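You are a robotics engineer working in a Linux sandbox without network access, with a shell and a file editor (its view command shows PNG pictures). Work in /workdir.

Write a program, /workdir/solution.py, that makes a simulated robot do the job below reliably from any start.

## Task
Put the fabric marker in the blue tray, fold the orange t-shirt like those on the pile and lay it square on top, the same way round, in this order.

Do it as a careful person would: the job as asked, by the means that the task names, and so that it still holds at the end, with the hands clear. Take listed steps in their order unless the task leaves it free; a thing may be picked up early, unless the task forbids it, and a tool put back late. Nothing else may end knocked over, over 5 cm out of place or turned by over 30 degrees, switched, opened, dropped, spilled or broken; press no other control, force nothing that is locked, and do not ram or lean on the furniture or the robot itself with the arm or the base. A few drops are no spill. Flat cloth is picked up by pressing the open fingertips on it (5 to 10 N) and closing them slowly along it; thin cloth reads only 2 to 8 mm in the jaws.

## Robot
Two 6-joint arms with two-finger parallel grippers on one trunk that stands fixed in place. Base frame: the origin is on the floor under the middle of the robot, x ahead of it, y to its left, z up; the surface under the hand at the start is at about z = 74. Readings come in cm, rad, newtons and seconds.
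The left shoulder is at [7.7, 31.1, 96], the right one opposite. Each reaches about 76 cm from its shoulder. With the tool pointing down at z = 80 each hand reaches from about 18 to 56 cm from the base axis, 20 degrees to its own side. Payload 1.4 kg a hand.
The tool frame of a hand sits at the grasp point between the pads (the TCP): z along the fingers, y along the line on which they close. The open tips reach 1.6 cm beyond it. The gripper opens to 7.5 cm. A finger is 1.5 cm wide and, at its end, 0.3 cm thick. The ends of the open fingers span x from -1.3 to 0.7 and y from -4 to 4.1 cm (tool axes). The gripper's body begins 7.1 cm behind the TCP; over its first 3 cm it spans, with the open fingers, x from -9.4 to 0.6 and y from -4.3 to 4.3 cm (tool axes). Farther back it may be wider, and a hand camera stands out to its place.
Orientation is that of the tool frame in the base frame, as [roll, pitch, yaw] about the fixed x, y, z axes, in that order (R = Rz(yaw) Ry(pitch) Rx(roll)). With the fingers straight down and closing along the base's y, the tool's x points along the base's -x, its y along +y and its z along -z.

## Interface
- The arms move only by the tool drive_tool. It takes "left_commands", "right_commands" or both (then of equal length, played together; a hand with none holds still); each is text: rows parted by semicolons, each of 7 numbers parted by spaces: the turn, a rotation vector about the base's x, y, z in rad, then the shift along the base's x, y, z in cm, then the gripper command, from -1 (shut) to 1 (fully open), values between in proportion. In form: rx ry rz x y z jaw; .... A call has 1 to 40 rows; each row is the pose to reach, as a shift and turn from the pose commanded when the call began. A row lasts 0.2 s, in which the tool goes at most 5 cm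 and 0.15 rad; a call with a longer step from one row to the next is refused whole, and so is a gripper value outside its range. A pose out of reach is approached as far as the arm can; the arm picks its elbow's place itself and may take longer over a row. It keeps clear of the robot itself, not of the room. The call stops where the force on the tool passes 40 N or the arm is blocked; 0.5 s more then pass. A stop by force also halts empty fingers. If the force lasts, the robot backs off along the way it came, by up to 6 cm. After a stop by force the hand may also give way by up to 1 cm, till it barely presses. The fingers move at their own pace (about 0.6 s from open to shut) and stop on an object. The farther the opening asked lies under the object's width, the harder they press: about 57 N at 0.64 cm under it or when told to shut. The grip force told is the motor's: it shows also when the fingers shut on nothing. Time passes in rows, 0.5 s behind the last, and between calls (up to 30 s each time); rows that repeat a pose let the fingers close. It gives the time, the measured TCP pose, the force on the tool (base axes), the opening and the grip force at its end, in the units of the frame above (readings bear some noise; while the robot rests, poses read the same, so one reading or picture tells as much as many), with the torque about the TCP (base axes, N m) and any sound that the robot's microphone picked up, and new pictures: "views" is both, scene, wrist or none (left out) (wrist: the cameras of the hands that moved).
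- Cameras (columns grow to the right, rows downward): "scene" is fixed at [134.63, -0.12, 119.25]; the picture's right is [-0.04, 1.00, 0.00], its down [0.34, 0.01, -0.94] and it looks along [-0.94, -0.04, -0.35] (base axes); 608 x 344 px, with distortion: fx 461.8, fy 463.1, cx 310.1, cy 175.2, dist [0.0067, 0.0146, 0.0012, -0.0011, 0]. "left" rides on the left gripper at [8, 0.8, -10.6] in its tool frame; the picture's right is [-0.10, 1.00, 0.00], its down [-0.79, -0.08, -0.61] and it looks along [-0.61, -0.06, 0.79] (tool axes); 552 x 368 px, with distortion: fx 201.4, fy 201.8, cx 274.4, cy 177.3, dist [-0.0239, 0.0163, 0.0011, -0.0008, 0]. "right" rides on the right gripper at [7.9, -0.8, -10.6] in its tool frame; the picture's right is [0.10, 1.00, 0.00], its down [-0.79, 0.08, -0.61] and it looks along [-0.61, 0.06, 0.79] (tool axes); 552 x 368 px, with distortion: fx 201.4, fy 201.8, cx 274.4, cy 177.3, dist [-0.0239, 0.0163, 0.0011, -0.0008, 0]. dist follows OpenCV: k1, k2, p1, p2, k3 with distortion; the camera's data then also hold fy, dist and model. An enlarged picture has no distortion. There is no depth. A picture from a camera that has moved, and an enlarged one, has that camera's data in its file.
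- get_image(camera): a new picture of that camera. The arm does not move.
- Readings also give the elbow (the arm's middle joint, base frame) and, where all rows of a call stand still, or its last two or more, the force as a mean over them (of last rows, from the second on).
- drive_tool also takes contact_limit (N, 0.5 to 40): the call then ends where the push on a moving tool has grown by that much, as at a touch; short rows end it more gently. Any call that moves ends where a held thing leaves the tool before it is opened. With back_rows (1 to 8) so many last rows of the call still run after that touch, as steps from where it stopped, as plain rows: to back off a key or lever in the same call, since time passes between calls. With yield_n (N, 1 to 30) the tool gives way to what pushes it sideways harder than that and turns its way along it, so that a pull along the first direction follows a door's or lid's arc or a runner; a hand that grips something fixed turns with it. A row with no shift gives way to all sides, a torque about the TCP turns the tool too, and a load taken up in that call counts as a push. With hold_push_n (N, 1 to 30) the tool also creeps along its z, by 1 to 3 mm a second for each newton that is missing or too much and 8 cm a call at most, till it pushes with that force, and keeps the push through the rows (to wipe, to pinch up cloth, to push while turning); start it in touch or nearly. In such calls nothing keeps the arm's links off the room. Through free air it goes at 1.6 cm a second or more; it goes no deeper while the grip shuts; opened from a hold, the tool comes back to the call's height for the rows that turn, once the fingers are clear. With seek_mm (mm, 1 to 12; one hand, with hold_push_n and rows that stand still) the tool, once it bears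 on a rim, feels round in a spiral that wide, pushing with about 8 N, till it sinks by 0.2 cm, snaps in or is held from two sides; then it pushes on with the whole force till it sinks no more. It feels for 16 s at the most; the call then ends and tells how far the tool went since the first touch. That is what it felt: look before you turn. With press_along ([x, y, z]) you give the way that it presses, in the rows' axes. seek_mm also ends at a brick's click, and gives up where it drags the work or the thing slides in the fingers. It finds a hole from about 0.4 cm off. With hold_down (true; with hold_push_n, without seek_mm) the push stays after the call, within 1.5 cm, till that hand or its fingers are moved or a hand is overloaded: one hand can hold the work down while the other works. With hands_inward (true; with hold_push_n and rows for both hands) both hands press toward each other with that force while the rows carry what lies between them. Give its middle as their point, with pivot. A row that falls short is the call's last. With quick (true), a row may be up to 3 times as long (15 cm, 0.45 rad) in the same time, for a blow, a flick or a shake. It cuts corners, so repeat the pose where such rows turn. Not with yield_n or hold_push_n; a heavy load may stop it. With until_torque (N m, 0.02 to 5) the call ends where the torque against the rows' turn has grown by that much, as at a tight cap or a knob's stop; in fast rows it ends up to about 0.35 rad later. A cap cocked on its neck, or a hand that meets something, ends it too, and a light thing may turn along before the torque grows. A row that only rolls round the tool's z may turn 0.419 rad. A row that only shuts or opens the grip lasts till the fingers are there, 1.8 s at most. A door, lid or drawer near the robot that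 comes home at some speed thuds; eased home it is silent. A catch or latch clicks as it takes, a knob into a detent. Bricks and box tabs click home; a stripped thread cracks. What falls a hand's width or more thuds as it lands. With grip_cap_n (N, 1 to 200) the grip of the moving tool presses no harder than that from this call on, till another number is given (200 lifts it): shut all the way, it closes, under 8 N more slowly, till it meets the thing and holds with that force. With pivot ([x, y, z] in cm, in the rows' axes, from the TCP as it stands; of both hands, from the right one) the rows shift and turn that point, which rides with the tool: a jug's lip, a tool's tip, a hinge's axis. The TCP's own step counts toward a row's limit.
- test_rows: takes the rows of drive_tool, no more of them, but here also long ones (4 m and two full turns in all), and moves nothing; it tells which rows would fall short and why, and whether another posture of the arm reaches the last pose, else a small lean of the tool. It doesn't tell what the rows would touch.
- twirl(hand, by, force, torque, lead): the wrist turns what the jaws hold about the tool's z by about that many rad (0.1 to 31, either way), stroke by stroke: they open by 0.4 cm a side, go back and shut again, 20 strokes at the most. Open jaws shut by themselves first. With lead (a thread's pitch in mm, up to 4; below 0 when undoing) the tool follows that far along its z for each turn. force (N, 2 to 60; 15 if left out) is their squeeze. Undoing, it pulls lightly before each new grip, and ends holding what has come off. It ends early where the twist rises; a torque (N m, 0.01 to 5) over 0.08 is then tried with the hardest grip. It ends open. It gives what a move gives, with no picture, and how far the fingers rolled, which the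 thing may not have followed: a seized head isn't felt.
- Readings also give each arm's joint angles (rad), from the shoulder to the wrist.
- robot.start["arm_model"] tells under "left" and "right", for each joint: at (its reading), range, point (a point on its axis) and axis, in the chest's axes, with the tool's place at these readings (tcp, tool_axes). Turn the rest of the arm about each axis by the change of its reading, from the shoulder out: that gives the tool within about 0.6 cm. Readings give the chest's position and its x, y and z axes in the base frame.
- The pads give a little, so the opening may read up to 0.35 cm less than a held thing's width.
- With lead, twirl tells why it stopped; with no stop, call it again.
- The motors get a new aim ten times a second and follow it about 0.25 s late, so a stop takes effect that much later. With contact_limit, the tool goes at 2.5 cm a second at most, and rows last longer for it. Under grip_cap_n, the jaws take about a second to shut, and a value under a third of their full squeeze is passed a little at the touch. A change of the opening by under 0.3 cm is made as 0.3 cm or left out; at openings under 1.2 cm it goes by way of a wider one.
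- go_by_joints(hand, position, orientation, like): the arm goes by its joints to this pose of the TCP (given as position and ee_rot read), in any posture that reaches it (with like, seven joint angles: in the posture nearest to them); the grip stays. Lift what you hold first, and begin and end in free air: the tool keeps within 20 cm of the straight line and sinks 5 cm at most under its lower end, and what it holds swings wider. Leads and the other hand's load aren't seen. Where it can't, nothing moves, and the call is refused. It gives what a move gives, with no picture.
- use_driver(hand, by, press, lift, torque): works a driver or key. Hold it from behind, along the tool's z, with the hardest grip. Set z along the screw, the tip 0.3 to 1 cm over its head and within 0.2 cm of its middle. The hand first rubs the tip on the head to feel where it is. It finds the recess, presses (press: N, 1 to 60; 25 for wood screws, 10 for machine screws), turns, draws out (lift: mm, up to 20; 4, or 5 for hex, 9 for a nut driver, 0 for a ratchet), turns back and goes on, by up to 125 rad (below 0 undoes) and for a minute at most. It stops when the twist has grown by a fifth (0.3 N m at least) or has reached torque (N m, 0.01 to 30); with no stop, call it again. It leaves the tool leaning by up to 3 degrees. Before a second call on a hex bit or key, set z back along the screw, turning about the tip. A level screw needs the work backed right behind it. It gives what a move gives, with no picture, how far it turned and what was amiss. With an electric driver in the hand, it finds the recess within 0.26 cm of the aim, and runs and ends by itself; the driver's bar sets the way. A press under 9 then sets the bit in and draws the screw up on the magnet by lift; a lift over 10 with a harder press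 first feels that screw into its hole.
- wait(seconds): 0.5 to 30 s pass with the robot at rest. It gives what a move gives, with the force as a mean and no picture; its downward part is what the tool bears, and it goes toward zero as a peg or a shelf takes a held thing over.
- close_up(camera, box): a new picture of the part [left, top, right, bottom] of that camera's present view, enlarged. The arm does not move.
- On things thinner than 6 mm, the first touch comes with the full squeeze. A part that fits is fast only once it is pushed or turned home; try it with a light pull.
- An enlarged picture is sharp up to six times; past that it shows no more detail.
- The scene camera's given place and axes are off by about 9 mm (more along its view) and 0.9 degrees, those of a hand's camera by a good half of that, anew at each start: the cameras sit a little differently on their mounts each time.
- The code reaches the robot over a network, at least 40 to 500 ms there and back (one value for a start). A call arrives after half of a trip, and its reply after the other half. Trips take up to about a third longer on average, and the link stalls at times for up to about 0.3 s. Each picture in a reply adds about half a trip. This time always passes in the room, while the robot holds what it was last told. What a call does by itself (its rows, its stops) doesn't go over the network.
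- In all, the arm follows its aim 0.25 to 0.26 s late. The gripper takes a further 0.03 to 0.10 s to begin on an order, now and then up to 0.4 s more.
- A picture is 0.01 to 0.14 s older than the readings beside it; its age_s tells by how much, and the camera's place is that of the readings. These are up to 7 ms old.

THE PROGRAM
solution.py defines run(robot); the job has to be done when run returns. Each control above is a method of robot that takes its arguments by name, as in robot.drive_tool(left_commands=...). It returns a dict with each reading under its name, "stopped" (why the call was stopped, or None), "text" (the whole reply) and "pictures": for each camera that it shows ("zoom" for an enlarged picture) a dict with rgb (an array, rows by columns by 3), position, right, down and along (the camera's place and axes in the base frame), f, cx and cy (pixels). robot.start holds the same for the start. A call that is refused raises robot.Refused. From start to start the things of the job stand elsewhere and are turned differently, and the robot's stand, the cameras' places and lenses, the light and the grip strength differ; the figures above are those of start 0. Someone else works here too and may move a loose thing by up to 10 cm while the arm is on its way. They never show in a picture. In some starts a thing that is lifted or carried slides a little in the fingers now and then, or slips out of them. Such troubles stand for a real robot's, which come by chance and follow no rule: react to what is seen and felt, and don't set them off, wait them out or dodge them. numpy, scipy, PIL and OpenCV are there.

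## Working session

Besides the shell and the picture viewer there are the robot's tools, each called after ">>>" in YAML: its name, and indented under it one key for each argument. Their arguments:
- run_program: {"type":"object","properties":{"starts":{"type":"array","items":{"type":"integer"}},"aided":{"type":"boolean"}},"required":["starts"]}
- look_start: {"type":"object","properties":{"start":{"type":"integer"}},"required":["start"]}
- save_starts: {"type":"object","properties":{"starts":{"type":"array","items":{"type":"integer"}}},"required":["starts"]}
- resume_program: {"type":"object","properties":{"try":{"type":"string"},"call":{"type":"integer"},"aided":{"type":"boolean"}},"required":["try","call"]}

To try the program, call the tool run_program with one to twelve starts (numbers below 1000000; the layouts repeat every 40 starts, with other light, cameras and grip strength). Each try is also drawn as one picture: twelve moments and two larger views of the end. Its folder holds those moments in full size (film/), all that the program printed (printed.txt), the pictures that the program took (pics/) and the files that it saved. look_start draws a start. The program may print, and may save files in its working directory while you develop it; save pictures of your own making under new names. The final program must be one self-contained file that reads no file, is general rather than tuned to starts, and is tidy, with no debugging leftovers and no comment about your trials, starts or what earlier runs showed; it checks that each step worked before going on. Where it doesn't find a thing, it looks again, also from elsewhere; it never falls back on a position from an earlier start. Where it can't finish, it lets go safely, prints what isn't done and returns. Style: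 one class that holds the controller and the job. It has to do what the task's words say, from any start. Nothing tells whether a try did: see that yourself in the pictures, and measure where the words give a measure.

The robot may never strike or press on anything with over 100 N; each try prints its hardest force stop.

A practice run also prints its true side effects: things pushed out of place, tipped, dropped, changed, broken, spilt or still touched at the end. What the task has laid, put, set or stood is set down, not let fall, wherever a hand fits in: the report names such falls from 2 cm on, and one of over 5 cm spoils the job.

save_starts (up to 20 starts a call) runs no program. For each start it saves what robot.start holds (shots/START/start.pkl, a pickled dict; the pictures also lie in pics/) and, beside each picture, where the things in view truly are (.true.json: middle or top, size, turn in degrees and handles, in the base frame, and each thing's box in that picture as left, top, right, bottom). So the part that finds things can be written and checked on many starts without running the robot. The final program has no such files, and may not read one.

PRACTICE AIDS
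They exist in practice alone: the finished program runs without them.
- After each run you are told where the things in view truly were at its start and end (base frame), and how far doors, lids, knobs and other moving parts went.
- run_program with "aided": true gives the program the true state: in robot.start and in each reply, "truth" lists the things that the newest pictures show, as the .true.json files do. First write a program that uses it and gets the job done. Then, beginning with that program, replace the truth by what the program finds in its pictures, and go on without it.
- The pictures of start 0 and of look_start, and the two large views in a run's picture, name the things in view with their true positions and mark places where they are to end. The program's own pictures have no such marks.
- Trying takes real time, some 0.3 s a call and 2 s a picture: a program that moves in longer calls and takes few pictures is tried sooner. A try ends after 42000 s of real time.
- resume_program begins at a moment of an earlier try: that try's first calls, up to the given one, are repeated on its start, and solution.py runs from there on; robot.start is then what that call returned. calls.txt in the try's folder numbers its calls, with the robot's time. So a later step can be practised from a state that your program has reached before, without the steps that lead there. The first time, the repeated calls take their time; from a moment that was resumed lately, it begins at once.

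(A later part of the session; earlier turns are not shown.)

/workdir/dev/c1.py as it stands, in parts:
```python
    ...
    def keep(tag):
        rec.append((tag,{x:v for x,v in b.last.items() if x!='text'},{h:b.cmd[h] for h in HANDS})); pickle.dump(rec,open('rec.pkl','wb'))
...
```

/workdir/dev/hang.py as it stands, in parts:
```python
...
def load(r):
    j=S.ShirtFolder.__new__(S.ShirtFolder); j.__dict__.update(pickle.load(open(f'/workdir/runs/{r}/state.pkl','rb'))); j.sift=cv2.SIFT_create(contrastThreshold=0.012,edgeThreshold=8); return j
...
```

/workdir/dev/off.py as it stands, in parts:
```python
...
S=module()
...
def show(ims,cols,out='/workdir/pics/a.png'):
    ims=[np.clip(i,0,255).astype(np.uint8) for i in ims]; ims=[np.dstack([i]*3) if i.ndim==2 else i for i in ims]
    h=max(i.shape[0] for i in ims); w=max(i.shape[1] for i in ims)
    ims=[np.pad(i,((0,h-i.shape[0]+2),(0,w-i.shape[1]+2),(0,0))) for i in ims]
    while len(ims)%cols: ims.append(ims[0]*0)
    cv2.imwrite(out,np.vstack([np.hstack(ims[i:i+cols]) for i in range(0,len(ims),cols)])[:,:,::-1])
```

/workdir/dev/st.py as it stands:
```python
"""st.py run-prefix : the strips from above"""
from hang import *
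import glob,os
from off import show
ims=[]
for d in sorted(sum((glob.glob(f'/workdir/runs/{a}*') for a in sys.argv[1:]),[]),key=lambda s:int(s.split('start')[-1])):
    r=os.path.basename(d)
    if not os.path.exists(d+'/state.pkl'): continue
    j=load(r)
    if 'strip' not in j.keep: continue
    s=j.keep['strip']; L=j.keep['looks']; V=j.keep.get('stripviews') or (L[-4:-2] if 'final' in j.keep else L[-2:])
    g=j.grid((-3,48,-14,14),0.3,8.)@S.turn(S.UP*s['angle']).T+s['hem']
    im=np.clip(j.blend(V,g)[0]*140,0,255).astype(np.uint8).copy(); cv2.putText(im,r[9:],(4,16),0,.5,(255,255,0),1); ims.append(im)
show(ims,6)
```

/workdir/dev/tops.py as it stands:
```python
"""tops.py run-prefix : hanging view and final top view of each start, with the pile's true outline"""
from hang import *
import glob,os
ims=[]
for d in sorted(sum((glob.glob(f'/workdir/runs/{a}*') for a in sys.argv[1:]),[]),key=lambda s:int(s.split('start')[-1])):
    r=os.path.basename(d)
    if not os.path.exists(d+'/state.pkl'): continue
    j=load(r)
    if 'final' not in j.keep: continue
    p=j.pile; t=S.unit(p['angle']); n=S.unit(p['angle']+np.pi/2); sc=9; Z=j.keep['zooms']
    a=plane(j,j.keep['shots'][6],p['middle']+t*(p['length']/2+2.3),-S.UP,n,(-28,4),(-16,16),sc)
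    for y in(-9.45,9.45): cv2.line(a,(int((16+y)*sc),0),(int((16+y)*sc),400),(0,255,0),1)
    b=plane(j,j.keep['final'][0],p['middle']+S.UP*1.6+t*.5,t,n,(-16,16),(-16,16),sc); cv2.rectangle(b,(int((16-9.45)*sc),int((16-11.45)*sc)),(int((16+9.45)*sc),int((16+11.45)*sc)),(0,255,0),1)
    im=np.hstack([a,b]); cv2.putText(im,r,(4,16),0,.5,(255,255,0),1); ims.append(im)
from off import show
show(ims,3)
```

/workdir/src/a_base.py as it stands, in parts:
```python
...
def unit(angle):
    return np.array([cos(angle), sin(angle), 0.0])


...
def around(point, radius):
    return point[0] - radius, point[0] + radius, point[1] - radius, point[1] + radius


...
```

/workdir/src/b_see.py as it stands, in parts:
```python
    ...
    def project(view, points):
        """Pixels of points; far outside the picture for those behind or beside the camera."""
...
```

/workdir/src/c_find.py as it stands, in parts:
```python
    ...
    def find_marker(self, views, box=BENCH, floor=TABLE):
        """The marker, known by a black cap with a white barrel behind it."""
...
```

>>> run_program:
  starts: [9,10,11,12,13,14,15,16,17,18,19,20]
  aided: true

```text
start 9: the program ran to its end; ended at 198 s after 90 calls; force stops 0; side effects: none; picture: runs/022_start9/film.png
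truly, at the start (base frame, cm): fabric marker middle [50.4, 38.8, 74.8], turned 4.0 degrees; blue tray top [59.5, -38.0, 74.4], turned -80.0 degrees; orange t-shirt middle [42.8, 1.0, 74.2], its own corners (two of the hem, then the upper outer ends) [[18.5, 16.0, 74.2], [20.9, -17.2, 74.2], [56.0, -23.3, 74.3], [52.5, 27.0, 74.3]], the middle of its top edge [63.1, 2.5, 74.2], 100% lying open; folded orange t-shirt middle [31.0, -32.7, 79.2], turned -87.0 degrees; folded orange t-shirt middle [31.1, -32.4, 77.1], turned -85.0 degrees; folded orange t-shirt middle [31.8, -33.1, 75.0], turned -88.0 degrees; blue tray middle [59.5, -38.0, 75.5], turned -80.0 degrees
truly, at the end (base frame, cm): fabric marker middle [58.6, -38.3, 75.2], turned -79.0 degrees; blue tray top [59.3, -38.1, 74.4], turned -80.0 degrees; orange t-shirt middle [30.8, -33.3, 81.3], its own corners (two of the hem, then the upper outer ends) [[40.1, -27.2, 80.7], [40.9, -38.7, 80.9], [36.8, -32.9, 80.8], [37.4, -36.3, 81.4]], the middle of its top edge [42.4, -32.3, 80.3], 30% lying open; folded orange t-shirt middle [31.0, -32.7, 79.2], turned -87.0 degrees; folded orange t-shirt middle [31.1, -32.4, 77.1], turned -85.0 degrees; folded orange t-shirt middle [31.8, -33.1, 75.0], turned -88.0 degrees; blue tray middle [59.3, -38.1, 75.5], turned -80.0 degrees
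Done: the marker is in the tray and the t-shirt lies folded on the pile.

start 10: the program ran to its end; ended at 210 s after 90 calls; force stops 0; side effects: none; picture: runs/022_start10/film.png
truly, at the start (base frame, cm): fabric marker middle [48.8, 39.6, 74.8], turned 10.0 degrees; blue tray top [57.0, -36.5, 74.4], turned -124.0 degrees; orange t-shirt middle [42.8, 1.0, 74.2], its own corners (two of the hem, then the upper outer ends) [[18.5, 16.0, 74.2], [20.9, -17.2, 74.2], [56.0, -23.3, 74.3], [52.5, 27.0, 74.3]], the middle of its top edge [63.1, 2.5, 74.2], 100% lying open; folded orange t-shirt middle [30.6, -34.4, 79.2], turned -95.0 degrees; folded orange t-shirt middle [30.5, -34.7, 77.1], turned -94.0 degrees; folded orange t-shirt middle [31.0, -35.5, 75.0], turned -97.0 degrees; blue tray middle [57.0, -36.5, 75.5], turned -124.0 degrees
truly, at the end (base frame, cm): fabric marker middle [57.0, -36.4, 75.2], turned 56.0 degrees; blue tray top [57.0, -36.5, 74.4], turned -124.0 degrees; orange t-shirt middle [30.4, -34.4, 81.5], its own corners (two of the hem, then the upper outer ends) [[41.7, -28.5, 80.7], [38.4, -45.3, 80.5], [35.7, -36.4, 80.7], [36.0, -38.8, 81.9]], the middle of its top edge [41.6, -35.0, 80.4], 30% lying open; folded orange t-shirt middle [30.6, -34.4, 79.2], turned -95.0 degrees; folded orange t-shirt middle [30.5, -34.7, 77.1], turned -94.0 degrees; folded orange t-shirt middle [31.0, -35.5, 75.0], turned -97.0 degrees; blue tray middle [57.0, -36.5, 75.5], turned -124.0 degrees
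Done: the marker is in the tray and the t-shirt lies folded on the pile.

start 11: the program ran to its end; ended at 231 s after 94 calls; force stops 0; side effects: none; picture: runs/022_start11/film.png
truly, at the start (base frame, cm): fabric marker middle [40.9, 34.7, 74.8], turned -9.0 degrees; blue tray top [52.5, -34.7, 74.4], turned -92.0 degrees; orange t-shirt middle [42.8, 1.0, 74.2], its own corners (two of the hem, then the upper outer ends) [[18.5, 16.0, 74.2], [20.9, -17.2, 74.2], [56.0, -23.3, 74.3], [52.5, 27.0, 74.3]], the middle of its top edge [63.1, 2.5, 74.2], 100% lying open; folded orange t-shirt middle [31.5, -32.6, 79.2], turned -95.0 degrees; folded orange t-shirt middle [31.4, -33.0, 77.1], turned -94.0 degrees; folded orange t-shirt middle [31.9, -33.8, 75.0], turned -97.0 degrees; blue tray middle [52.5, -34.7, 75.5], turned -92.0 degrees
truly, at the end (base frame, cm): fabric marker middle [52.6, -35.2, 75.2], turned -93.0 degrees; blue tray top [52.5, -34.7, 74.4], turned -92.0 degrees; orange t-shirt middle [31.1, -32.7, 81.6], its own corners (two of the hem, then the upper outer ends) [[40.1, -31.8, 81.0], [39.4, -37.7, 81.2], [36.9, -30.1, 82.1], [37.4, -37.9, 82.9]], the middle of its top edge [42.1, -33.2, 80.4], 28% lying open; folded orange t-shirt middle [31.5, -32.6, 79.2], turned -95.0 degrees; folded orange t-shirt middle [31.4, -33.0, 77.1], turned -94.0 degrees; folded orange t-shirt middle [31.9, -33.8, 75.0], turned -97.0 degrees; blue tray middle [52.5, -34.7, 75.5], turned -92.0 degrees
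Done: the marker is in the tray and the t-shirt lies folded on the pile.

start 12: the program ran to its end; ended at 189 s after 90 calls; force stops 0; side effects: none; picture: runs/022_start12/film.png
truly, at the start (base frame, cm): fabric marker middle [46.7, 37.9, 74.8], turned -47.0 degrees; blue tray top [57.6, -35.8, 74.4], turned -73.0 degrees; orange t-shirt middle [42.8, 1.0, 74.2], its own corners (two of the hem, then the upper outer ends) [[18.5, 16.0, 74.2], [20.9, -17.2, 74.2], [56.0, -23.3, 74.3], [52.5, 27.0, 74.3]], the middle of its top edge [63.1, 2.5, 74.2], 100% lying open; folded orange t-shirt middle [30.1, -30.0, 79.2], turned -90.0 degrees; folded orange t-shirt middle [30.2, -29.9, 77.1], turned -89.0 degrees; folded orange t-shirt middle [30.5, -30.6, 75.0], turned -91.0 degrees; blue tray middle [57.6, -35.8, 75.5], turned -73.0 degrees
truly, at the end (base frame, cm): fabric marker middle [56.8, -35.5, 75.2], turned -73.0 degrees; blue tray top [57.5, -35.8, 74.4], turned -73.0 degrees; orange t-shirt middle [29.9, -30.4, 81.7], its own corners (two of the hem, then the upper outer ends) [[39.7, -23.9, 80.7], [39.4, -35.2, 80.7], [35.9, -24.3, 81.8], [34.9, -37.2, 82.9]], the middle of its top edge [40.8, -30.2, 80.4], 26% lying open; folded orange t-shirt middle [30.0, -30.0, 79.2], turned -90.0 degrees; folded orange t-shirt middle [30.2, -29.9, 77.1], turned -89.0 degrees; folded orange t-shirt middle [30.5, -30.6, 75.0], turned -91.0 degrees; blue tray middle [57.5, -35.8, 75.5], turned -73.0 degrees
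Done: the marker is in the tray and the t-shirt lies folded on the pile.

start 13: the program ran to its end; ended at 217 s after 94 calls; force stops 0; side effects: none; picture: runs/022_start13/film.png
truly, at the start (base frame, cm): fabric marker middle [50.3, 35.1, 74.8], turned -2.0 degrees; blue tray top [66.0, -30.6, 74.4], turned -95.0 degrees; orange t-shirt middle [42.8, 1.0, 74.2], its own corners (two of the hem, then the upper outer ends) [[18.5, 16.0, 74.2], [20.9, -17.2, 74.2], [56.0, -23.3, 74.3], [52.5, 27.0, 74.3]], the middle of its top edge [63.1, 2.5, 74.2], 100% lying open; folded orange t-shirt middle [29.9, -31.5, 79.2], turned -89.0 degrees; folded orange t-shirt middle [30.0, -31.4, 77.1], turned -88.0 degrees; folded orange t-shirt middle [30.4, -32.1, 75.0], turned -91.0 degrees
truly, at the end (base frame, cm): fabric marker middle [65.1, -30.4, 75.2], turned 83.0 degrees; blue tray top [65.7, -30.6, 74.4], turned -95.0 degrees; orange t-shirt middle [29.3, -31.9, 81.5], its own corners (two of the hem, then the upper outer ends) [[38.4, -25.3, 80.9], [39.8, -38.7, 81.0], [35.8, -34.6, 80.9], [34.3, -37.5, 82.2]], the middle of its top edge [40.5, -30.4, 80.4], 29% lying open; folded orange t-shirt middle [29.8, -31.5, 79.2], turned -89.0 degrees; folded orange t-shirt middle [30.0, -31.4, 77.1], turned -88.0 degrees; folded orange t-shirt middle [30.4, -32.1, 75.0], turned -91.0 degrees
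Done: the marker is in the tray and the t-shirt lies folded on the pile.

start 14: the program ran to its end; ended at 253 s after 105 calls; force stops 0; side effects: none; picture: runs/022_start14/film.png
truly, at the start (base frame, cm): fabric marker middle [44.3, 34.3, 74.8], turned -45.0 degrees; blue tray top [58.8, -36.7, 74.4], turned -67.0 degrees; orange t-shirt middle [42.8, 1.0, 74.2], its own corners (two of the hem, then the upper outer ends) [[18.5, 16.0, 74.2], [20.9, -17.2, 74.2], [56.0, -23.3, 74.3], [52.5, 27.0, 74.3]], the middle of its top edge [63.1, 2.5, 74.2], 100% lying open; folded orange t-shirt middle [31.6, -37.1, 79.2], turned -87.0 degrees; folded orange t-shirt middle [31.7, -36.8, 77.1], turned -86.0 degrees; folded orange t-shirt middle [32.3, -37.5, 75.0], turned -88.0 degrees; blue tray middle [58.8, -36.7, 75.5], turned -67.0 degrees
truly, at the end (base frame, cm): fabric marker middle [57.1, -34.6, 76.5], turned -65.0 degrees; blue tray top [58.8, -36.7, 74.4], turned -67.0 degrees; orange t-shirt middle [31.2, -37.8, 81.7], its own corners (two of the hem, then the upper outer ends) [[39.9, -33.6, 81.3], [40.2, -42.4, 80.7], [36.8, -37.7, 81.0], [36.5, -43.6, 82.7]], the middle of its top edge [42.7, -36.3, 80.3], 27% lying open; folded orange t-shirt middle [31.5, -37.1, 79.2], turned -87.0 degrees; folded orange t-shirt middle [31.6, -36.8, 77.1], turned -86.0 degrees; folded orange t-shirt middle [32.3, -37.5, 75.0], turned -88.0 degrees; blue tray middle [58.8, -36.7, 75.5], turned -67.0 degrees
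Done: the marker is in the tray and the t-shirt lies folded on the pile.

start 15: the program ran to its end; ended at 189 s after 90 calls; force stops 0; side effects: none; picture: runs/022_start15/film.png
truly, at the start (base frame, cm): fabric marker middle [40.8, 28.8, 74.8], turned 2.0 degrees; blue tray top [59.4, -40.0, 74.4], turned -115.0 degrees; orange t-shirt middle [42.8, 1.0, 74.2], its own corners (two of the hem, then the upper outer ends) [[18.5, 16.0, 74.2], [20.9, -17.2, 74.2], [56.0, -23.3, 74.3], [52.5, 27.0, 74.3]], the middle of its top edge [63.1, 2.5, 74.2], 100% lying open; folded orange t-shirt middle [31.3, -31.3, 79.2], turned -85.0 degrees; folded orange t-shirt middle [31.4, -30.9, 77.1], turned -84.0 degrees; folded orange t-shirt middle [32.1, -31.6, 75.0], turned -86.0 degrees
truly, at the end (base frame, cm): fabric marker middle [59.4, -39.7, 75.2], turned 67.0 degrees; blue tray top [59.0, -39.9, 74.4], turned -115.0 degrees; orange t-shirt middle [30.8, -31.1, 81.4], its own corners (two of the hem, then the upper outer ends) [[39.6, -21.8, 80.7], [40.5, -37.2, 80.9], [37.6, -31.7, 80.9], [37.2, -33.8, 81.7]], the middle of its top edge [42.3, -29.4, 80.4], 30% lying open; folded orange t-shirt middle [31.3, -31.3, 79.2], turned -85.0 degrees; folded orange t-shirt middle [31.4, -30.9, 77.1], turned -84.0 degrees; folded orange t-shirt middle [32.1, -31.6, 75.0], turned -86.0 degrees; blue tray middle [59.0, -39.9, 75.5], turned -115.0 degrees
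Done: the marker is in the tray and the t-shirt lies folded on the pile.

start 16: the program ran to its end; ended at 217 s after 92 calls; force stops 0; side effects: none; picture: runs/022_start16/film.png
truly, at the start (base frame, cm): fabric marker middle [47.2, 36.9, 74.8], turned -24.0 degrees; blue tray top [58.4, -38.3, 74.4], turned -88.0 degrees; orange t-shirt middle [42.8, 1.0, 74.2], its own corners (two of the hem, then the upper outer ends) [[18.5, 16.0, 74.2], [20.9, -17.2, 74.2], [56.0, -23.3, 74.3], [52.5, 27.0, 74.3]], the middle of its top edge [63.1, 2.5, 74.2], 100% lying open; folded orange t-shirt middle [31.0, -35.1, 79.2], turned -84.0 degrees; folded orange t-shirt middle [31.1, -34.6, 77.1], turned -83.0 degrees; folded orange t-shirt middle [31.8, -35.3, 75.0], turned -86.0 degrees; blue tray middle [58.4, -38.3, 75.5], turned -88.0 degrees
truly, at the end (base frame, cm): fabric marker middle [57.3, -38.0, 75.2], turned -89.0 degrees; blue tray top [58.2, -38.3, 74.4], turned -88.0 degrees; orange t-shirt middle [31.4, -35.3, 81.6], its own corners (two of the hem, then the upper outer ends) [[40.9, -28.8, 80.7], [40.3, -43.6, 81.2], [35.7, -33.6, 80.7], [37.5, -40.1, 82.3]], the middle of its top edge [42.7, -33.6, 80.2], 29% lying open; folded orange t-shirt middle [31.0, -35.1, 79.2], turned -84.0 degrees; folded orange t-shirt middle [31.1, -34.6, 77.1], turned -83.0 degrees; folded orange t-shirt middle [31.8, -35.3, 75.0], turned -86.0 degrees; blue tray middle [58.2, -38.3, 75.5], turned -88.0 degrees
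Done: the marker is in the tray and the t-shirt lies folded on the pile.

start 17: the program ran to its end; ended at 190 s after 88 calls; force stops 0; side effects: none; picture: runs/022_start17/film.png
truly, at the start (base frame, cm): fabric marker middle [61.7, 32.9, 74.8], turned -3.0 degrees; blue tray top [52.6, -41.4, 74.4], turned -87.0 degrees; orange t-shirt middle [42.8, 1.0, 74.2], its own corners (two of the hem, then the upper outer ends) [[18.5, 16.0, 74.2], [20.9, -17.2, 74.2], [56.0, -23.3, 74.3], [52.5, 27.0, 74.3]], the middle of its top edge [63.1, 2.5, 74.2], 100% lying open; folded orange t-shirt middle [31.1, -37.2, 79.2], turned -88.0 degrees; folded orange t-shirt middle [31.2, -37.0, 77.1], turned -87.0 degrees; folded orange t-shirt middle [31.7, -37.8, 75.0], turned -89.0 degrees; blue tray middle [52.6, -41.4, 75.5], turned -87.0 degrees
truly, at the end (base frame, cm): fabric marker middle [52.0, -41.3, 75.2], turned -87.0 degrees; blue tray top [52.2, -41.4, 74.4], turned -87.0 degrees; orange t-shirt middle [30.9, -38.2, 81.7], its own corners (two of the hem, then the upper outer ends) [[40.3, -33.6, 81.2], [40.8, -45.9, 80.8], [34.9, -38.0, 81.3], [36.6, -44.0, 83.1]], the middle of its top edge [41.7, -38.8, 80.4], 27% lying open; folded orange t-shirt middle [31.1, -37.2, 79.2], turned -88.0 degrees; folded orange t-shirt middle [31.2, -37.0, 77.1], turned -87.0 degrees; folded orange t-shirt middle [31.7, -37.8, 75.0], turned -89.0 degrees; blue tray middle [52.2, -41.4, 75.5], turned -87.0 degrees
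Done: the marker is in the tray and the t-shirt lies folded on the pile.

start 18: the program ran to its end; ended at 234 s after 92 calls; force stops 0; side effects: none; picture: runs/022_start18/film.png
truly, at the start (base frame, cm): fabric marker middle [39.5, 29.2, 74.8], turned -51.0 degrees; blue tray top [56.6, -39.5, 74.4], turned -100.0 degrees; orange t-shirt middle [42.8, 1.0, 74.2], its own corners (two of the hem, then the upper outer ends) [[18.5, 16.0, 74.2], [20.9, -17.2, 74.2], [56.0, -23.3, 74.3], [52.5, 27.0, 74.3]], the middle of its top edge [63.1, 2.5, 74.2], 100% lying open; folded orange t-shirt middle [31.7, -35.9, 79.2], turned -85.0 degrees; folded orange t-shirt middle [31.7, -35.4, 77.1], turned -83.0 degrees; folded orange t-shirt middle [32.4, -36.1, 75.0], turned -86.0 degrees; blue tray middle [56.6, -39.5, 75.5], turned -100.0 degrees
truly, at the end (base frame, cm): fabric marker middle [55.6, -39.7, 75.2], turned -100.0 degrees; blue tray top [56.6, -39.5, 74.4], turned -100.0 degrees; orange t-shirt middle [31.2, -36.8, 81.5], its own corners (two of the hem, then the upper outer ends) [[40.7, -32.7, 80.6], [40.3, -44.8, 80.6], [36.0, -36.8, 81.2], [38.1, -41.0, 82.1]], the middle of its top edge [42.4, -35.4, 80.4], 29% lying open; folded orange t-shirt middle [31.6, -35.9, 79.2], turned -85.0 degrees; folded orange t-shirt middle [31.7, -35.4, 77.1], turned -83.0 degrees; folded orange t-shirt middle [32.4, -36.1, 75.0], turned -86.0 degrees; blue tray middle [56.6, -39.5, 75.5], turned -100.0 degrees
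Done: the marker is in the tray and the t-shirt lies folded on the pile.

start 19: the program ran to its end; ended at 186 s after 88 calls; force stops 0; side effects: none; picture: runs/022_start19/film.png
truly, at the start (base frame, cm): fabric marker middle [50.3, 37.1, 74.8], turned -15.0 degrees; blue tray top [56.4, -36.2, 74.4], turned -93.0 degrees; orange t-shirt middle [42.8, 1.0, 74.2], its own corners (two of the hem, then the upper outer ends) [[18.5, 16.0, 74.2], [20.9, -17.2, 74.2], [56.0, -23.3, 74.3], [52.5, 27.0, 74.3]], the middle of its top edge [63.1, 2.5, 74.2], 100% lying open; folded orange t-shirt middle [31.1, -32.8, 79.2], turned -97.0 degrees; folded orange t-shirt middle [30.9, -33.3, 77.1], turned -96.0 degrees; folded orange t-shirt middle [31.4, -34.1, 75.0], turned -99.0 degrees; blue tray middle [56.4, -36.2, 75.5], turned -93.0 degrees
truly, at the end (base frame, cm): fabric marker middle [55.5, -36.6, 75.2], turned -93.0 degrees; blue tray top [56.4, -36.2, 74.4], turned -93.0 degrees; orange t-shirt middle [30.1, -32.1, 81.5], its own corners (two of the hem, then the upper outer ends) [[40.7, -28.5, 80.9], [39.9, -37.9, 81.3], [34.8, -31.8, 80.7], [35.2, -37.3, 81.8]], the middle of its top edge [41.1, -33.0, 80.8], 27% lying open; folded orange t-shirt middle [31.1, -32.8, 79.2], turned -97.0 degrees; folded orange t-shirt middle [30.9, -33.3, 77.1], turned -96.0 degrees; folded orange t-shirt middle [31.4, -34.1, 75.0], turned -99.0 degrees; blue tray middle [56.4, -36.2, 75.5], turned -93.0 degrees
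Done: the marker is in the tray and the t-shirt lies folded on the pile.

start 20: the program ran to its end; ended at 235 s after 94 calls; force stops 0; side effects: none; picture: runs/022_start20/film.png
truly, at the start (base frame, cm): fabric marker middle [50.1, 33.1, 74.8], turned -30.0 degrees; blue tray top [56.2, -38.3, 74.4], turned -68.0 degrees; orange t-shirt middle [42.8, 1.0, 74.2], its own corners (two of the hem, then the upper outer ends) [[18.5, 16.0, 74.2], [20.9, -17.2, 74.2], [56.0, -23.3, 74.3], [52.5, 27.0, 74.3]], the middle of its top edge [63.1, 2.5, 74.2], 100% lying open; folded orange t-shirt middle [31.2, -33.3, 79.2], turned -95.0 degrees; folded orange t-shirt middle [31.1, -33.6, 77.1], turned -94.0 degrees; folded orange t-shirt middle [31.6, -34.4, 75.0], turned -96.0 degrees; blue tray middle [56.2, -38.3, 75.5], turned -68.0 degrees
truly, at the end (base frame, cm): fabric marker middle [56.0, -39.5, 75.2], turned -68.0 degrees; blue tray top [56.2, -38.3, 74.4], turned -68.0 degrees; orange t-shirt middle [30.9, -33.8, 81.5], its own corners (two of the hem, then the upper outer ends) [[40.5, -29.0, 80.8], [40.1, -44.5, 80.5], [34.9, -32.8, 80.7], [38.2, -37.7, 80.9]], the middle of its top edge [42.1, -34.7, 80.6], 31% lying open; folded orange t-shirt middle [31.2, -33.3, 79.2], turned -95.0 degrees; folded orange t-shirt middle [31.1, -33.6, 77.1], turned -94.0 degrees; folded orange t-shirt middle [31.6, -34.4, 75.0], turned -96.0 degrees; blue tray middle [56.2, -38.3, 75.5], turned -68.0 degrees
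Done: the marker is in the tray and the t-shirt lies folded on the pile.
```

```bash
cd /workdir/dev && python3 tab.py 022; python3 tops.py 022 && cp ../pics/a.png ../pics/b.png && python3 st.py 022; sed -n 1,75p ../runs/022_start14/out.txt | grep -v "^tour\|sight" | cut -c1-250
```

```text
022 9  0.28/0.35 0.70/0.70                      strip w18.2 L43.9 bow 0.5 1.1 off -0.5 like 0.85 z76.3 | u -11.0 12.6 v -10.9 10.3 W21.2 like 0.95 off +2.0 -0.8 z83.8 
022 10 0.32/0.29 0.79/0.72                      strip w17.7 L43.2 bow 1.9 3.1 off +0.5 like 0.89 z76.6 | u -11.0 12.4 v -11.6 11.1 W22.7 like 0.97 off +1.8 +0.5 z83.9 
022 11 0.36/0.27 0.34/0.49 0.58/0.65            strip w17.6 L43.4 bow 1.0 1.5 off +1.0 like 0.81 z76.5 | u -10.9 12.4 v -10.0 10.2 W20.2 like 0.94 off +1.0 +1.0 z83.8 
022 12 0.34/0.36 0.72/0.81                      strip w16.5 L44.1 bow 0.6 1.1 off +0.5 like 0.72 z76.4 | u -10.7 12.1 v -10.2 8.8 W19.0 like 0.96 off +2.0 -0.5 z84.3 
022 13 0.28/0.24 0.28/0.28 0.80/0.72            strip w18.1 L43.2 bow 1.9 1.5 off +0.2 like 0.81 z77.1 | u -11.0 12.6 v -10.1 10.5 W20.6 like 0.91 off +1.2 +0.2 z83.5 
022 14 0.36/0.28 0.60/0.62                      strip w17.6 L43.5 bow 0.5 0.9 off +0.2 like 0.77 z76.3 | u -11.0 12.0 v -10.2 8.8 W19.1 like 0.97 off +1.8 +0.0 z83.6 
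022 15 0.32/0.39 0.53/0.53                      strip w19.4 L43.4 bow 1.0 0.5 off +1.5 like 0.84 z76.3 | u -10.9 12.9 v -10.9 10.9 W21.8 like 0.90 off +1.5 +1.0 z85.1 
022 16 0.36/0.26 0.36/0.36 0.62/0.60            strip w17.9 L42.8 bow 1.4 1.2 off +0.2 like 0.85 z76.6 | u -11.2 13.5 v -11.7 9.2 W20.9 like 0.96 off +2.2 +0.0 z84.1 
022 17 0.38/0.42 0.53/0.55                      strip w17.9 L43.5 bow 1.4 1.6 off +0.2 like 0.68 z76.6 | u -11.1 12.2 v -10.6 9.2 W19.8 like 0.89 off +1.5 -1.2 z83.8 
022 18 0.35/0.25 0.35/0.37 0.62/0.51            strip w17.9 L43.7 bow 0.6 1.2 off +0.8 like 0.83 z76.4 | u -11.0 12.1 v -11.3 9.1 W20.3 like 0.91 off +1.5 -0.2 z83.7 
022 19 0.32/0.30 0.65/0.67                      strip w17.5 L43.2 bow 0.9 0.4 off +0.5 like 0.87 z76.4 | u -11.3 11.8 v -8.7 11.1 W19.8 like 0.95 off +0.5 +1.0 z84.1 
022 20 0.36/0.24 0.36/0.42 0.63/0.72            strip w18.3 L43.6 bow 1.2 0.8 off +0.2 like 0.60 z76.8 | u -10.9 12.5 v -11.1 10.9 W22.0 like 0.84 off +1.2 +0.0 z84.2 
layout 14 {'taut': 1.7, 'hemlow': 1.6}
rest:615 t=24.3 real=66 | l [27.1 45. 98.9] d[ 0.1 0. -0.1] a0 w7.50 Fz-1 | r [ 27.1 -45. 98.9] d[ 0.1 -0. -0.1] a0 w7.50 Fz-0
  > shirt {'hem': [19.2, -0.08, 74.23], 'angle': 0.07, 'length': 44.0, 'half_span': 25.48}
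  > pile {'middle': [30.96, -36.65, 79.6], 'angle': 0.08, 'length': 21.78, 'width': 17.86}
  > tray {'middle': [58.4, -36.18, 74.4], 'angle': 1.98, 'length': 19.96, 'width': 9.39}
  > marker {'middle': [44.08, 34.99, 74.0], 'angle': 2.36, 'score': 1.3}
  > hold right None
  > hold left [-0.78  0.    0.  ]
  > hold left [-0.78  0.    0.  ]
pick_marker:941 t=41.7 real=128 | l [43.9 34.8 82.3] d[-0.2 -0.1 -0. ] a0 w7.50 Fz0
pick_marker:951 t=44.0 real=135 | l [44.1 35.1 78.3] d[-0. 0. -0.] a1 w4.40 Fz2
lower:962 t=46.8 real=142 | l [44.1 35. 74.4] d[-0. -0. 0.] a0 w4.40 Fz1
pick_marker:954 t=48.4 real=147 | l [44.1 35. 74.3] d[-0.1 0. -0. ] a1 w1.50 Fz2
pick_marker:957 t=50.2 real=153 | l [44.2 35. 78.5] d[ 0.1 -0.1 -0.1] a1 w1.50 Fz-0
  > hold left [1.19 0.   0.  ]
carry_marker:982 t=56.7 real=173 | l [27.9 24.9 78.5] d[-0.1 -0.1 -0. ] a1 w1.50 Fz-1
lower:962 t=59.5 real=181 | l [27.8 24.9 74.3] d[-0.2 -0.1 0. ] a1 w1.50 Fz3
set_marker_down:991 t=61.9 real=188 | l [28.3 25. 78.5] d[ 0.3 -0. 0.1] a1 w2.60 Fz-1
rise:1009 t=64.0 real=194 | l [28.2 25. 88.5] d[ 0.2 -0. 0.1] a1 w7.48 Fz-0
rise:1011 t=68.5 real=204 | l [27.1 45. 99. ] d[ 0.1 0. -0. ] a0 w7.48 Fz-1
  > tray {'middle': [58.4, -36.17, 74.4], 'angle': 1.98, 'length': 19.98, 'width': 9.39}
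  > hold right [1.2 0.5 0. ]
  > hold right [1.2 0.5 0. ]
pick_marker:941 t=76.2 real=224 | r [26.3 21.5 81.5] d[-0.2 -0. 0.1] a0 w7.50 Fz1
pick_marker:951 t=79.3 real=233 | r [27.7 25.6 78.1] d[-0. 0.2 0.1] a0 w4.50 Fz1
lower:962 t=82.1 real=239 | r [28.4 27.2 75.5] d[-0. 0. 1.1] a0 w4.50 Fz5
pick_marker:954 t=83.8 real=244 | r [28.1 27.5 75.5] d[-0.3 0.3 1.1] a1 w1.82 Fz4
pick_marker:957 t=85.8 real=250 | r [28.2 27.1 78.1] d[-0.3 -0.1 -0.5] a1 w1.82 Fz0
  > hold right [-1.16  0.5   0.  ]
carry_marker:982 t=93.6 real=276 | r [ 58.6 -36.5 79.1] d[ 0.1 -0.1 0.1] a0 w1.82 Fz-0
lower:962 t=97.1 real=290 | r [ 58.3 -36.4 75.8] d[-0.2 -0.1 1.1] a0 w1.80 Fz7
set_marker_down:991 t=99.4 real=297 | r [ 57.4 -34.7 77.7] d[-0.3 -0. -0.6] a1 w2.90 Fz0
rise:1009 t=101.6 real=303 | r [ 56.3 -31.5 86.9] d[-0.1 0. -0.6] a1 w7.48 Fz-2
rise:1011 t=106.3 real=315 | r [ 26.9 -45. 98.8] d[-0.1 0. -0.2] a1 w7.48 Fz-0
  > tray {'middle': [58.42, -36.21, 74.4], 'angle': 1.98, 'length': 19.89, 'width': 9.37}
rest:615 t=135.5 real=404 | l [26.9 45.1 99. ] d[-0.1 0.1 -0. ] a0 w7.48 Fz-1 | r [ 27. -45.2 98.9] d[-0. -0.2 -0.1] a0 w7.48 Fz-1
  > marker {'middle': [57.89, -34.3, 74.4], 'angle': 1.85, 'score': 1.47}
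fold_sides:1103 t=145.2 real=436 | l [59.6 10.8 83.6] d[-0.1 -0.1 0.2] a0 w3.16 Fz0 | r [24.7 -2.9 82.9] d[-0.1 -0.2 -0.1] a1 w3.76 Fz1
fold_sides:1114 t=150.9 real=453 | l [59.7 10.7 76.6] d[-0. -0.1 0.2] a0 w3.16 Fz1 | r [21. 8. 77.] d[ 0. 0. -0.1] a0 w3.76 Fz1
pinch:1066 t=152.0 real=456 | l [59.7 10.7 76.6] d[-0. -0.1 0.2] a0 w3.16 Fz1 | r [21.1 8.1 77. ] d[ 0.1 0.1 -0. ] a0 w3.76 Fz0
press:1061 t=161.8 real=911 | l [59.8 10.8 74.3] d[0. 0. 0.3] a0 w0.36 Fz12 | r [20.8 7.9 75.2] d[-0.2 -0.1 0.5] a0 w0.44 Fz13
pinch:1073 t=163.8 real=1010 | l [59.6 10.9 74.8] d[-0.2 0.1 -0.2] a0 w0.36 Fz-0 | r [20.7 7.9 75.7] d[-0.4 -0.1 0. ] a1 w0.28 Fz0
fold_sides:1120 t=165.5 real=1098 | l [59.3 11. 78.2] d[-0.5 0.2 -0.8] a1 w0.34 Fz-1 | r [21.1 5.5 78.9] d[-0.1 -0. -0.4] a0 w0.28 Fz-0
fold_sides:1136 t=169.6 real=1243 | l [ 52.2 23.4 108. ] d[-0.4 -0.3 -0.5] a16 w0.34 Fz2 | r [ 22. -2. 106.7] d[ 0.4 0.3 -0.2] a29 w0.28 Fz-1
fold_sides:1138 t=173.1 real=1333 | l [65.4 7.5 90.4] d[-0.6 -0.4 -0.1] a28 w0.34 Fz-1 | r [ 35.3 -17.9 88.7] d[ 0.2 0.4 -0.2] a1 w0.28 Fz0
fold_sides:1139 t=177.4 real=1457 | l [53.3 22.2 75.1] d[-0.4 -0.4 -0.2] a1 w0.34 Fz0 | r [24.1 -4.5 75.6] d[0.5 0.2 0.3] a1 w0.26 Fz4
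let_go:1089 t=179.6 real=1509 | l [52.7 23.5 84.2] d[-0. -0.2 -0.1] a1 w2.54 Fz-0 | r [22.8 -3.6 84.2] d[ 0.1 0. -0.1] a0 w2.46 Fz-1
look_at_strip:1165 t=183.6 real=1519 | l [30.4 15.7 96. ] d[0.1 0. 0. ] a0 w7.42 Fz-2 | r [ 32. -27.7 97.6] d[ 0.1 -0.1 -0. ] a4 w7.48 Fz-1
look_at_strip:1168 t=191.2 real=1541 | l [30.5 15.7 96.1] d[ 0.1 -0. 0.1] a0 w7.42 Fz0 | r [ 52.4 -10.2 96.2] d[0.2 0.1 0.2] a12 w7.48 Fz-1
```

View /workdir/pics/b.png

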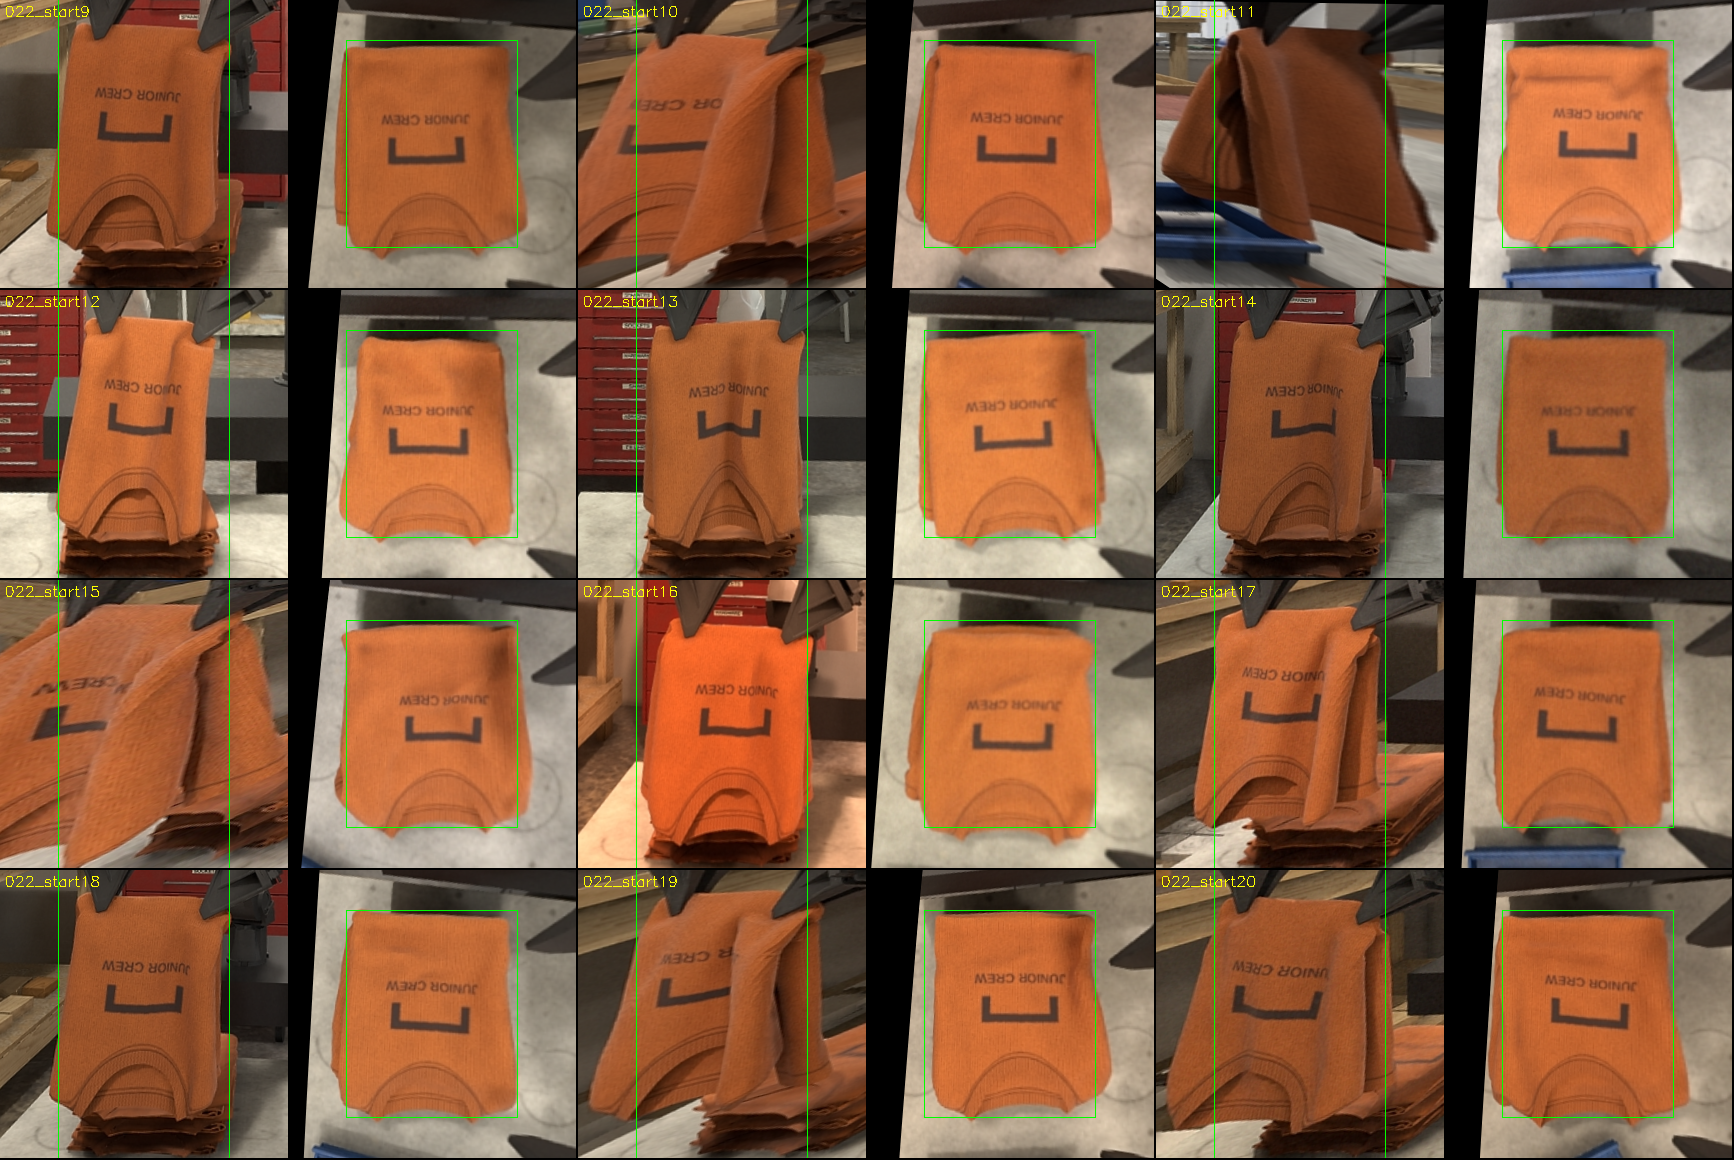

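View /workdir/runs/022_start14/film.png

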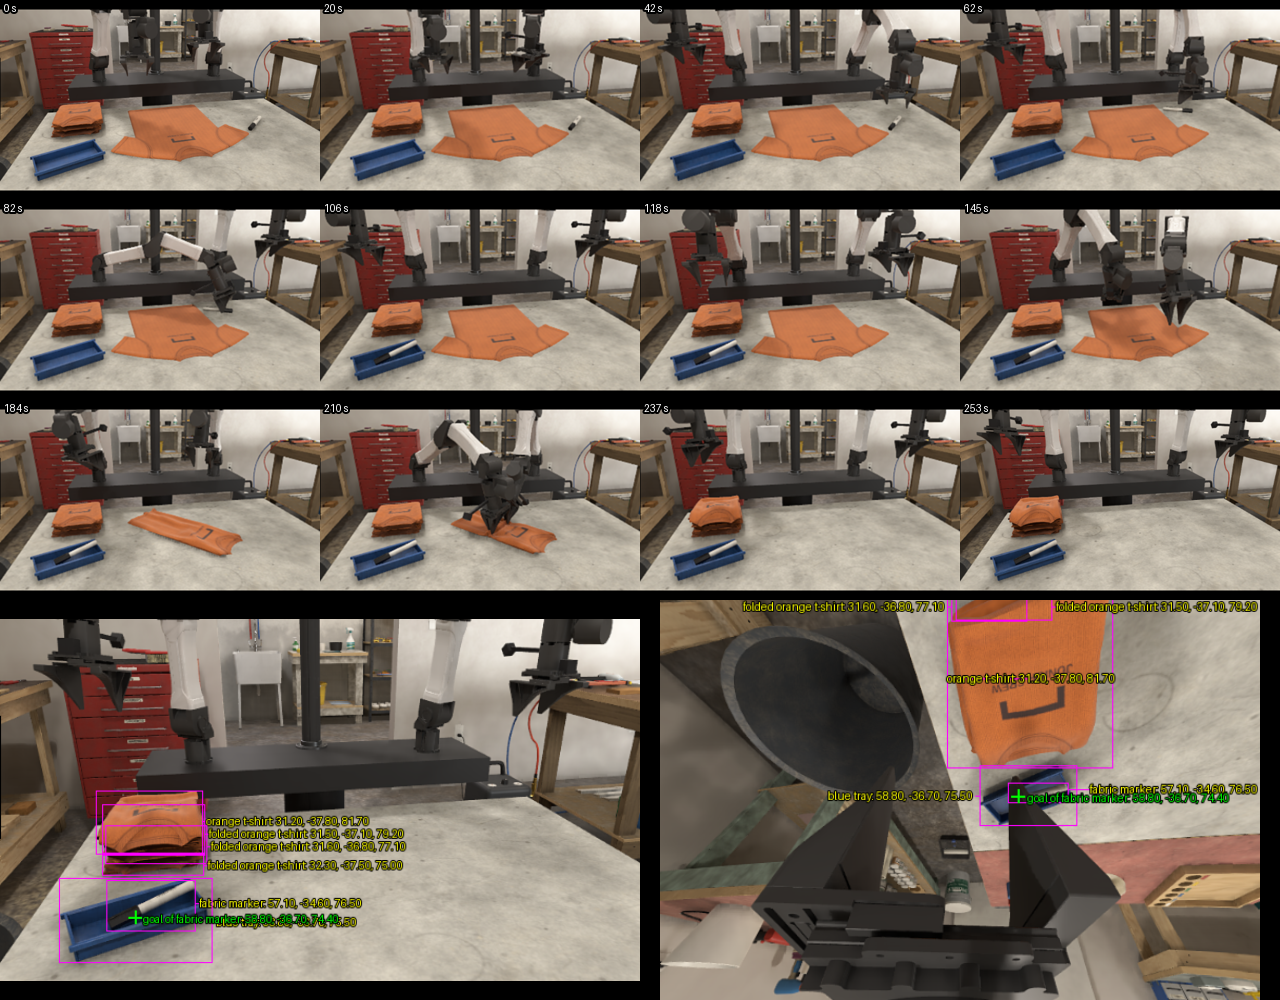

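```bash
cd /workdir/dev && sed -n 1,62p ../runs/022_start14/out.txt | grep -n "sight\|pick_marker:941\|rise" | cut -c1-120; python3 - <<'E'
from hang import *
from off import show
j=load('022_start14'); L=j.keep['looks']
ims=[]
for i,v in enumerate(L[:5]):
    m=j.find_marker([v],S.around(v['tcp'],25),74. if i<3 else 74.4)
    print(i,v['camera'],v['tcp'].round(1),v.get('surprise'),v['specks'] and len(v['specks']['xy']),m)
    im=v['rgb'].copy()
    if m:
        for a in(-6.8,-2.1,0,6.8): cv2.circle(im,tuple(j.project(v,m['middle']+S.UP*.85+S.unit(m['angle'])*a).astype(int)),3,(0,255,0),1)
    ims.append(im)
show(ims[:4],2)
for h in S.HANDS: print(h,j.arm_error[h].round(1),j.mount_shift[h],len(j.sightings[h]))
E
```

```text
14:pick_marker:941 t=41.7 real=128 | l [43.9 34.8 82.3] d[-0.2 -0.1 -0. ] a0 w7.50 Fz0
15:  > sight left 0.0
24:rise:1009 t=64.0 real=194 | l [28.2 25. 88.5] d[ 0.2 -0. 0.1] a1 w7.48 Fz-0
25:  > sight left 0.1
26:rise:1011 t=68.5 real=204 | l [27.1 45. 99. ] d[ 0.1 0. -0. ] a0 w7.48 Fz-1
30:pick_marker:941 t=76.2 real=224 | r [26.3 21.5 81.5] d[-0.2 -0. 0.1] a0 w7.50 Fz1
31:  > sight right None
40:rise:1009 t=101.6 real=303 | r [ 56.3 -31.5 86.9] d[-0.1 0. -0.6] a1 w7.48 Fz-2
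41:  > sight right None
42:rise:1011 t=106.3 real=315 | r [ 26.9 -45. 98.8] d[-0.1 0. -0.2] a1 w7.48 Fz-0
45:  > sight left 0.2
46:  > sight right 0.1
48:  > sight left 0.1
49:  > sight right 0.1
51:  > sight left 0.1
52:  > sight right 0.1
54:  > sight left 0.1
55:  > sight right 0.1
57:  > sight left 0.2
58:  > sight right 0.1
61:  > sight left 0.4
62:  > sight right 0.5
0 left [44.3 33.9 83.5] 0.029213434418907953 374 {'middle': array([44.14, 34.99, 74.  ]), 'angle': np.float64(2.36), 'score': np.float64(1.2165130781465106)}
1 left [28.8 24.5 90.1] 0.11611743809213473 432 {'middle': array([27.82, 25.01, 74.  ]), 'angle': np.float64(4.34), 'score': np.float64(1.3623505359888075)}
2 right [26.5 20.4 82.5] None 236 {'middle': array([28.39, 27.13, 74.  ]), 'angle': np.float64(4.34), 'score': np.float64(1.3761605246696207)}
3 right [ 55.8 -31.4  87.8] None 191 {'middle': array([ 57.75, -35.44,  74.4 ]), 'angle': np.float64(2.02), 'score': np.float64(1.4365347087383271)}
4 left [33.5 37.1 99.3] 0.19629636062964187 512 None
left [-0.8  0.  -0.  -0.2  1.1  0.1  1.2  0.5 -1.3  0.  -0.3 -0.  -0.6  0.  -0. ] [-0.23  0.1   0.24] 14
right [ 1.2 -0.1 -0.2 -0.1 -0.5  1.2  0.5  0.3 -1.7 -0.7 -0.9  0.1 -0.1  0.2 -0.1] [-0.19  0.31  0.69] 15
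```

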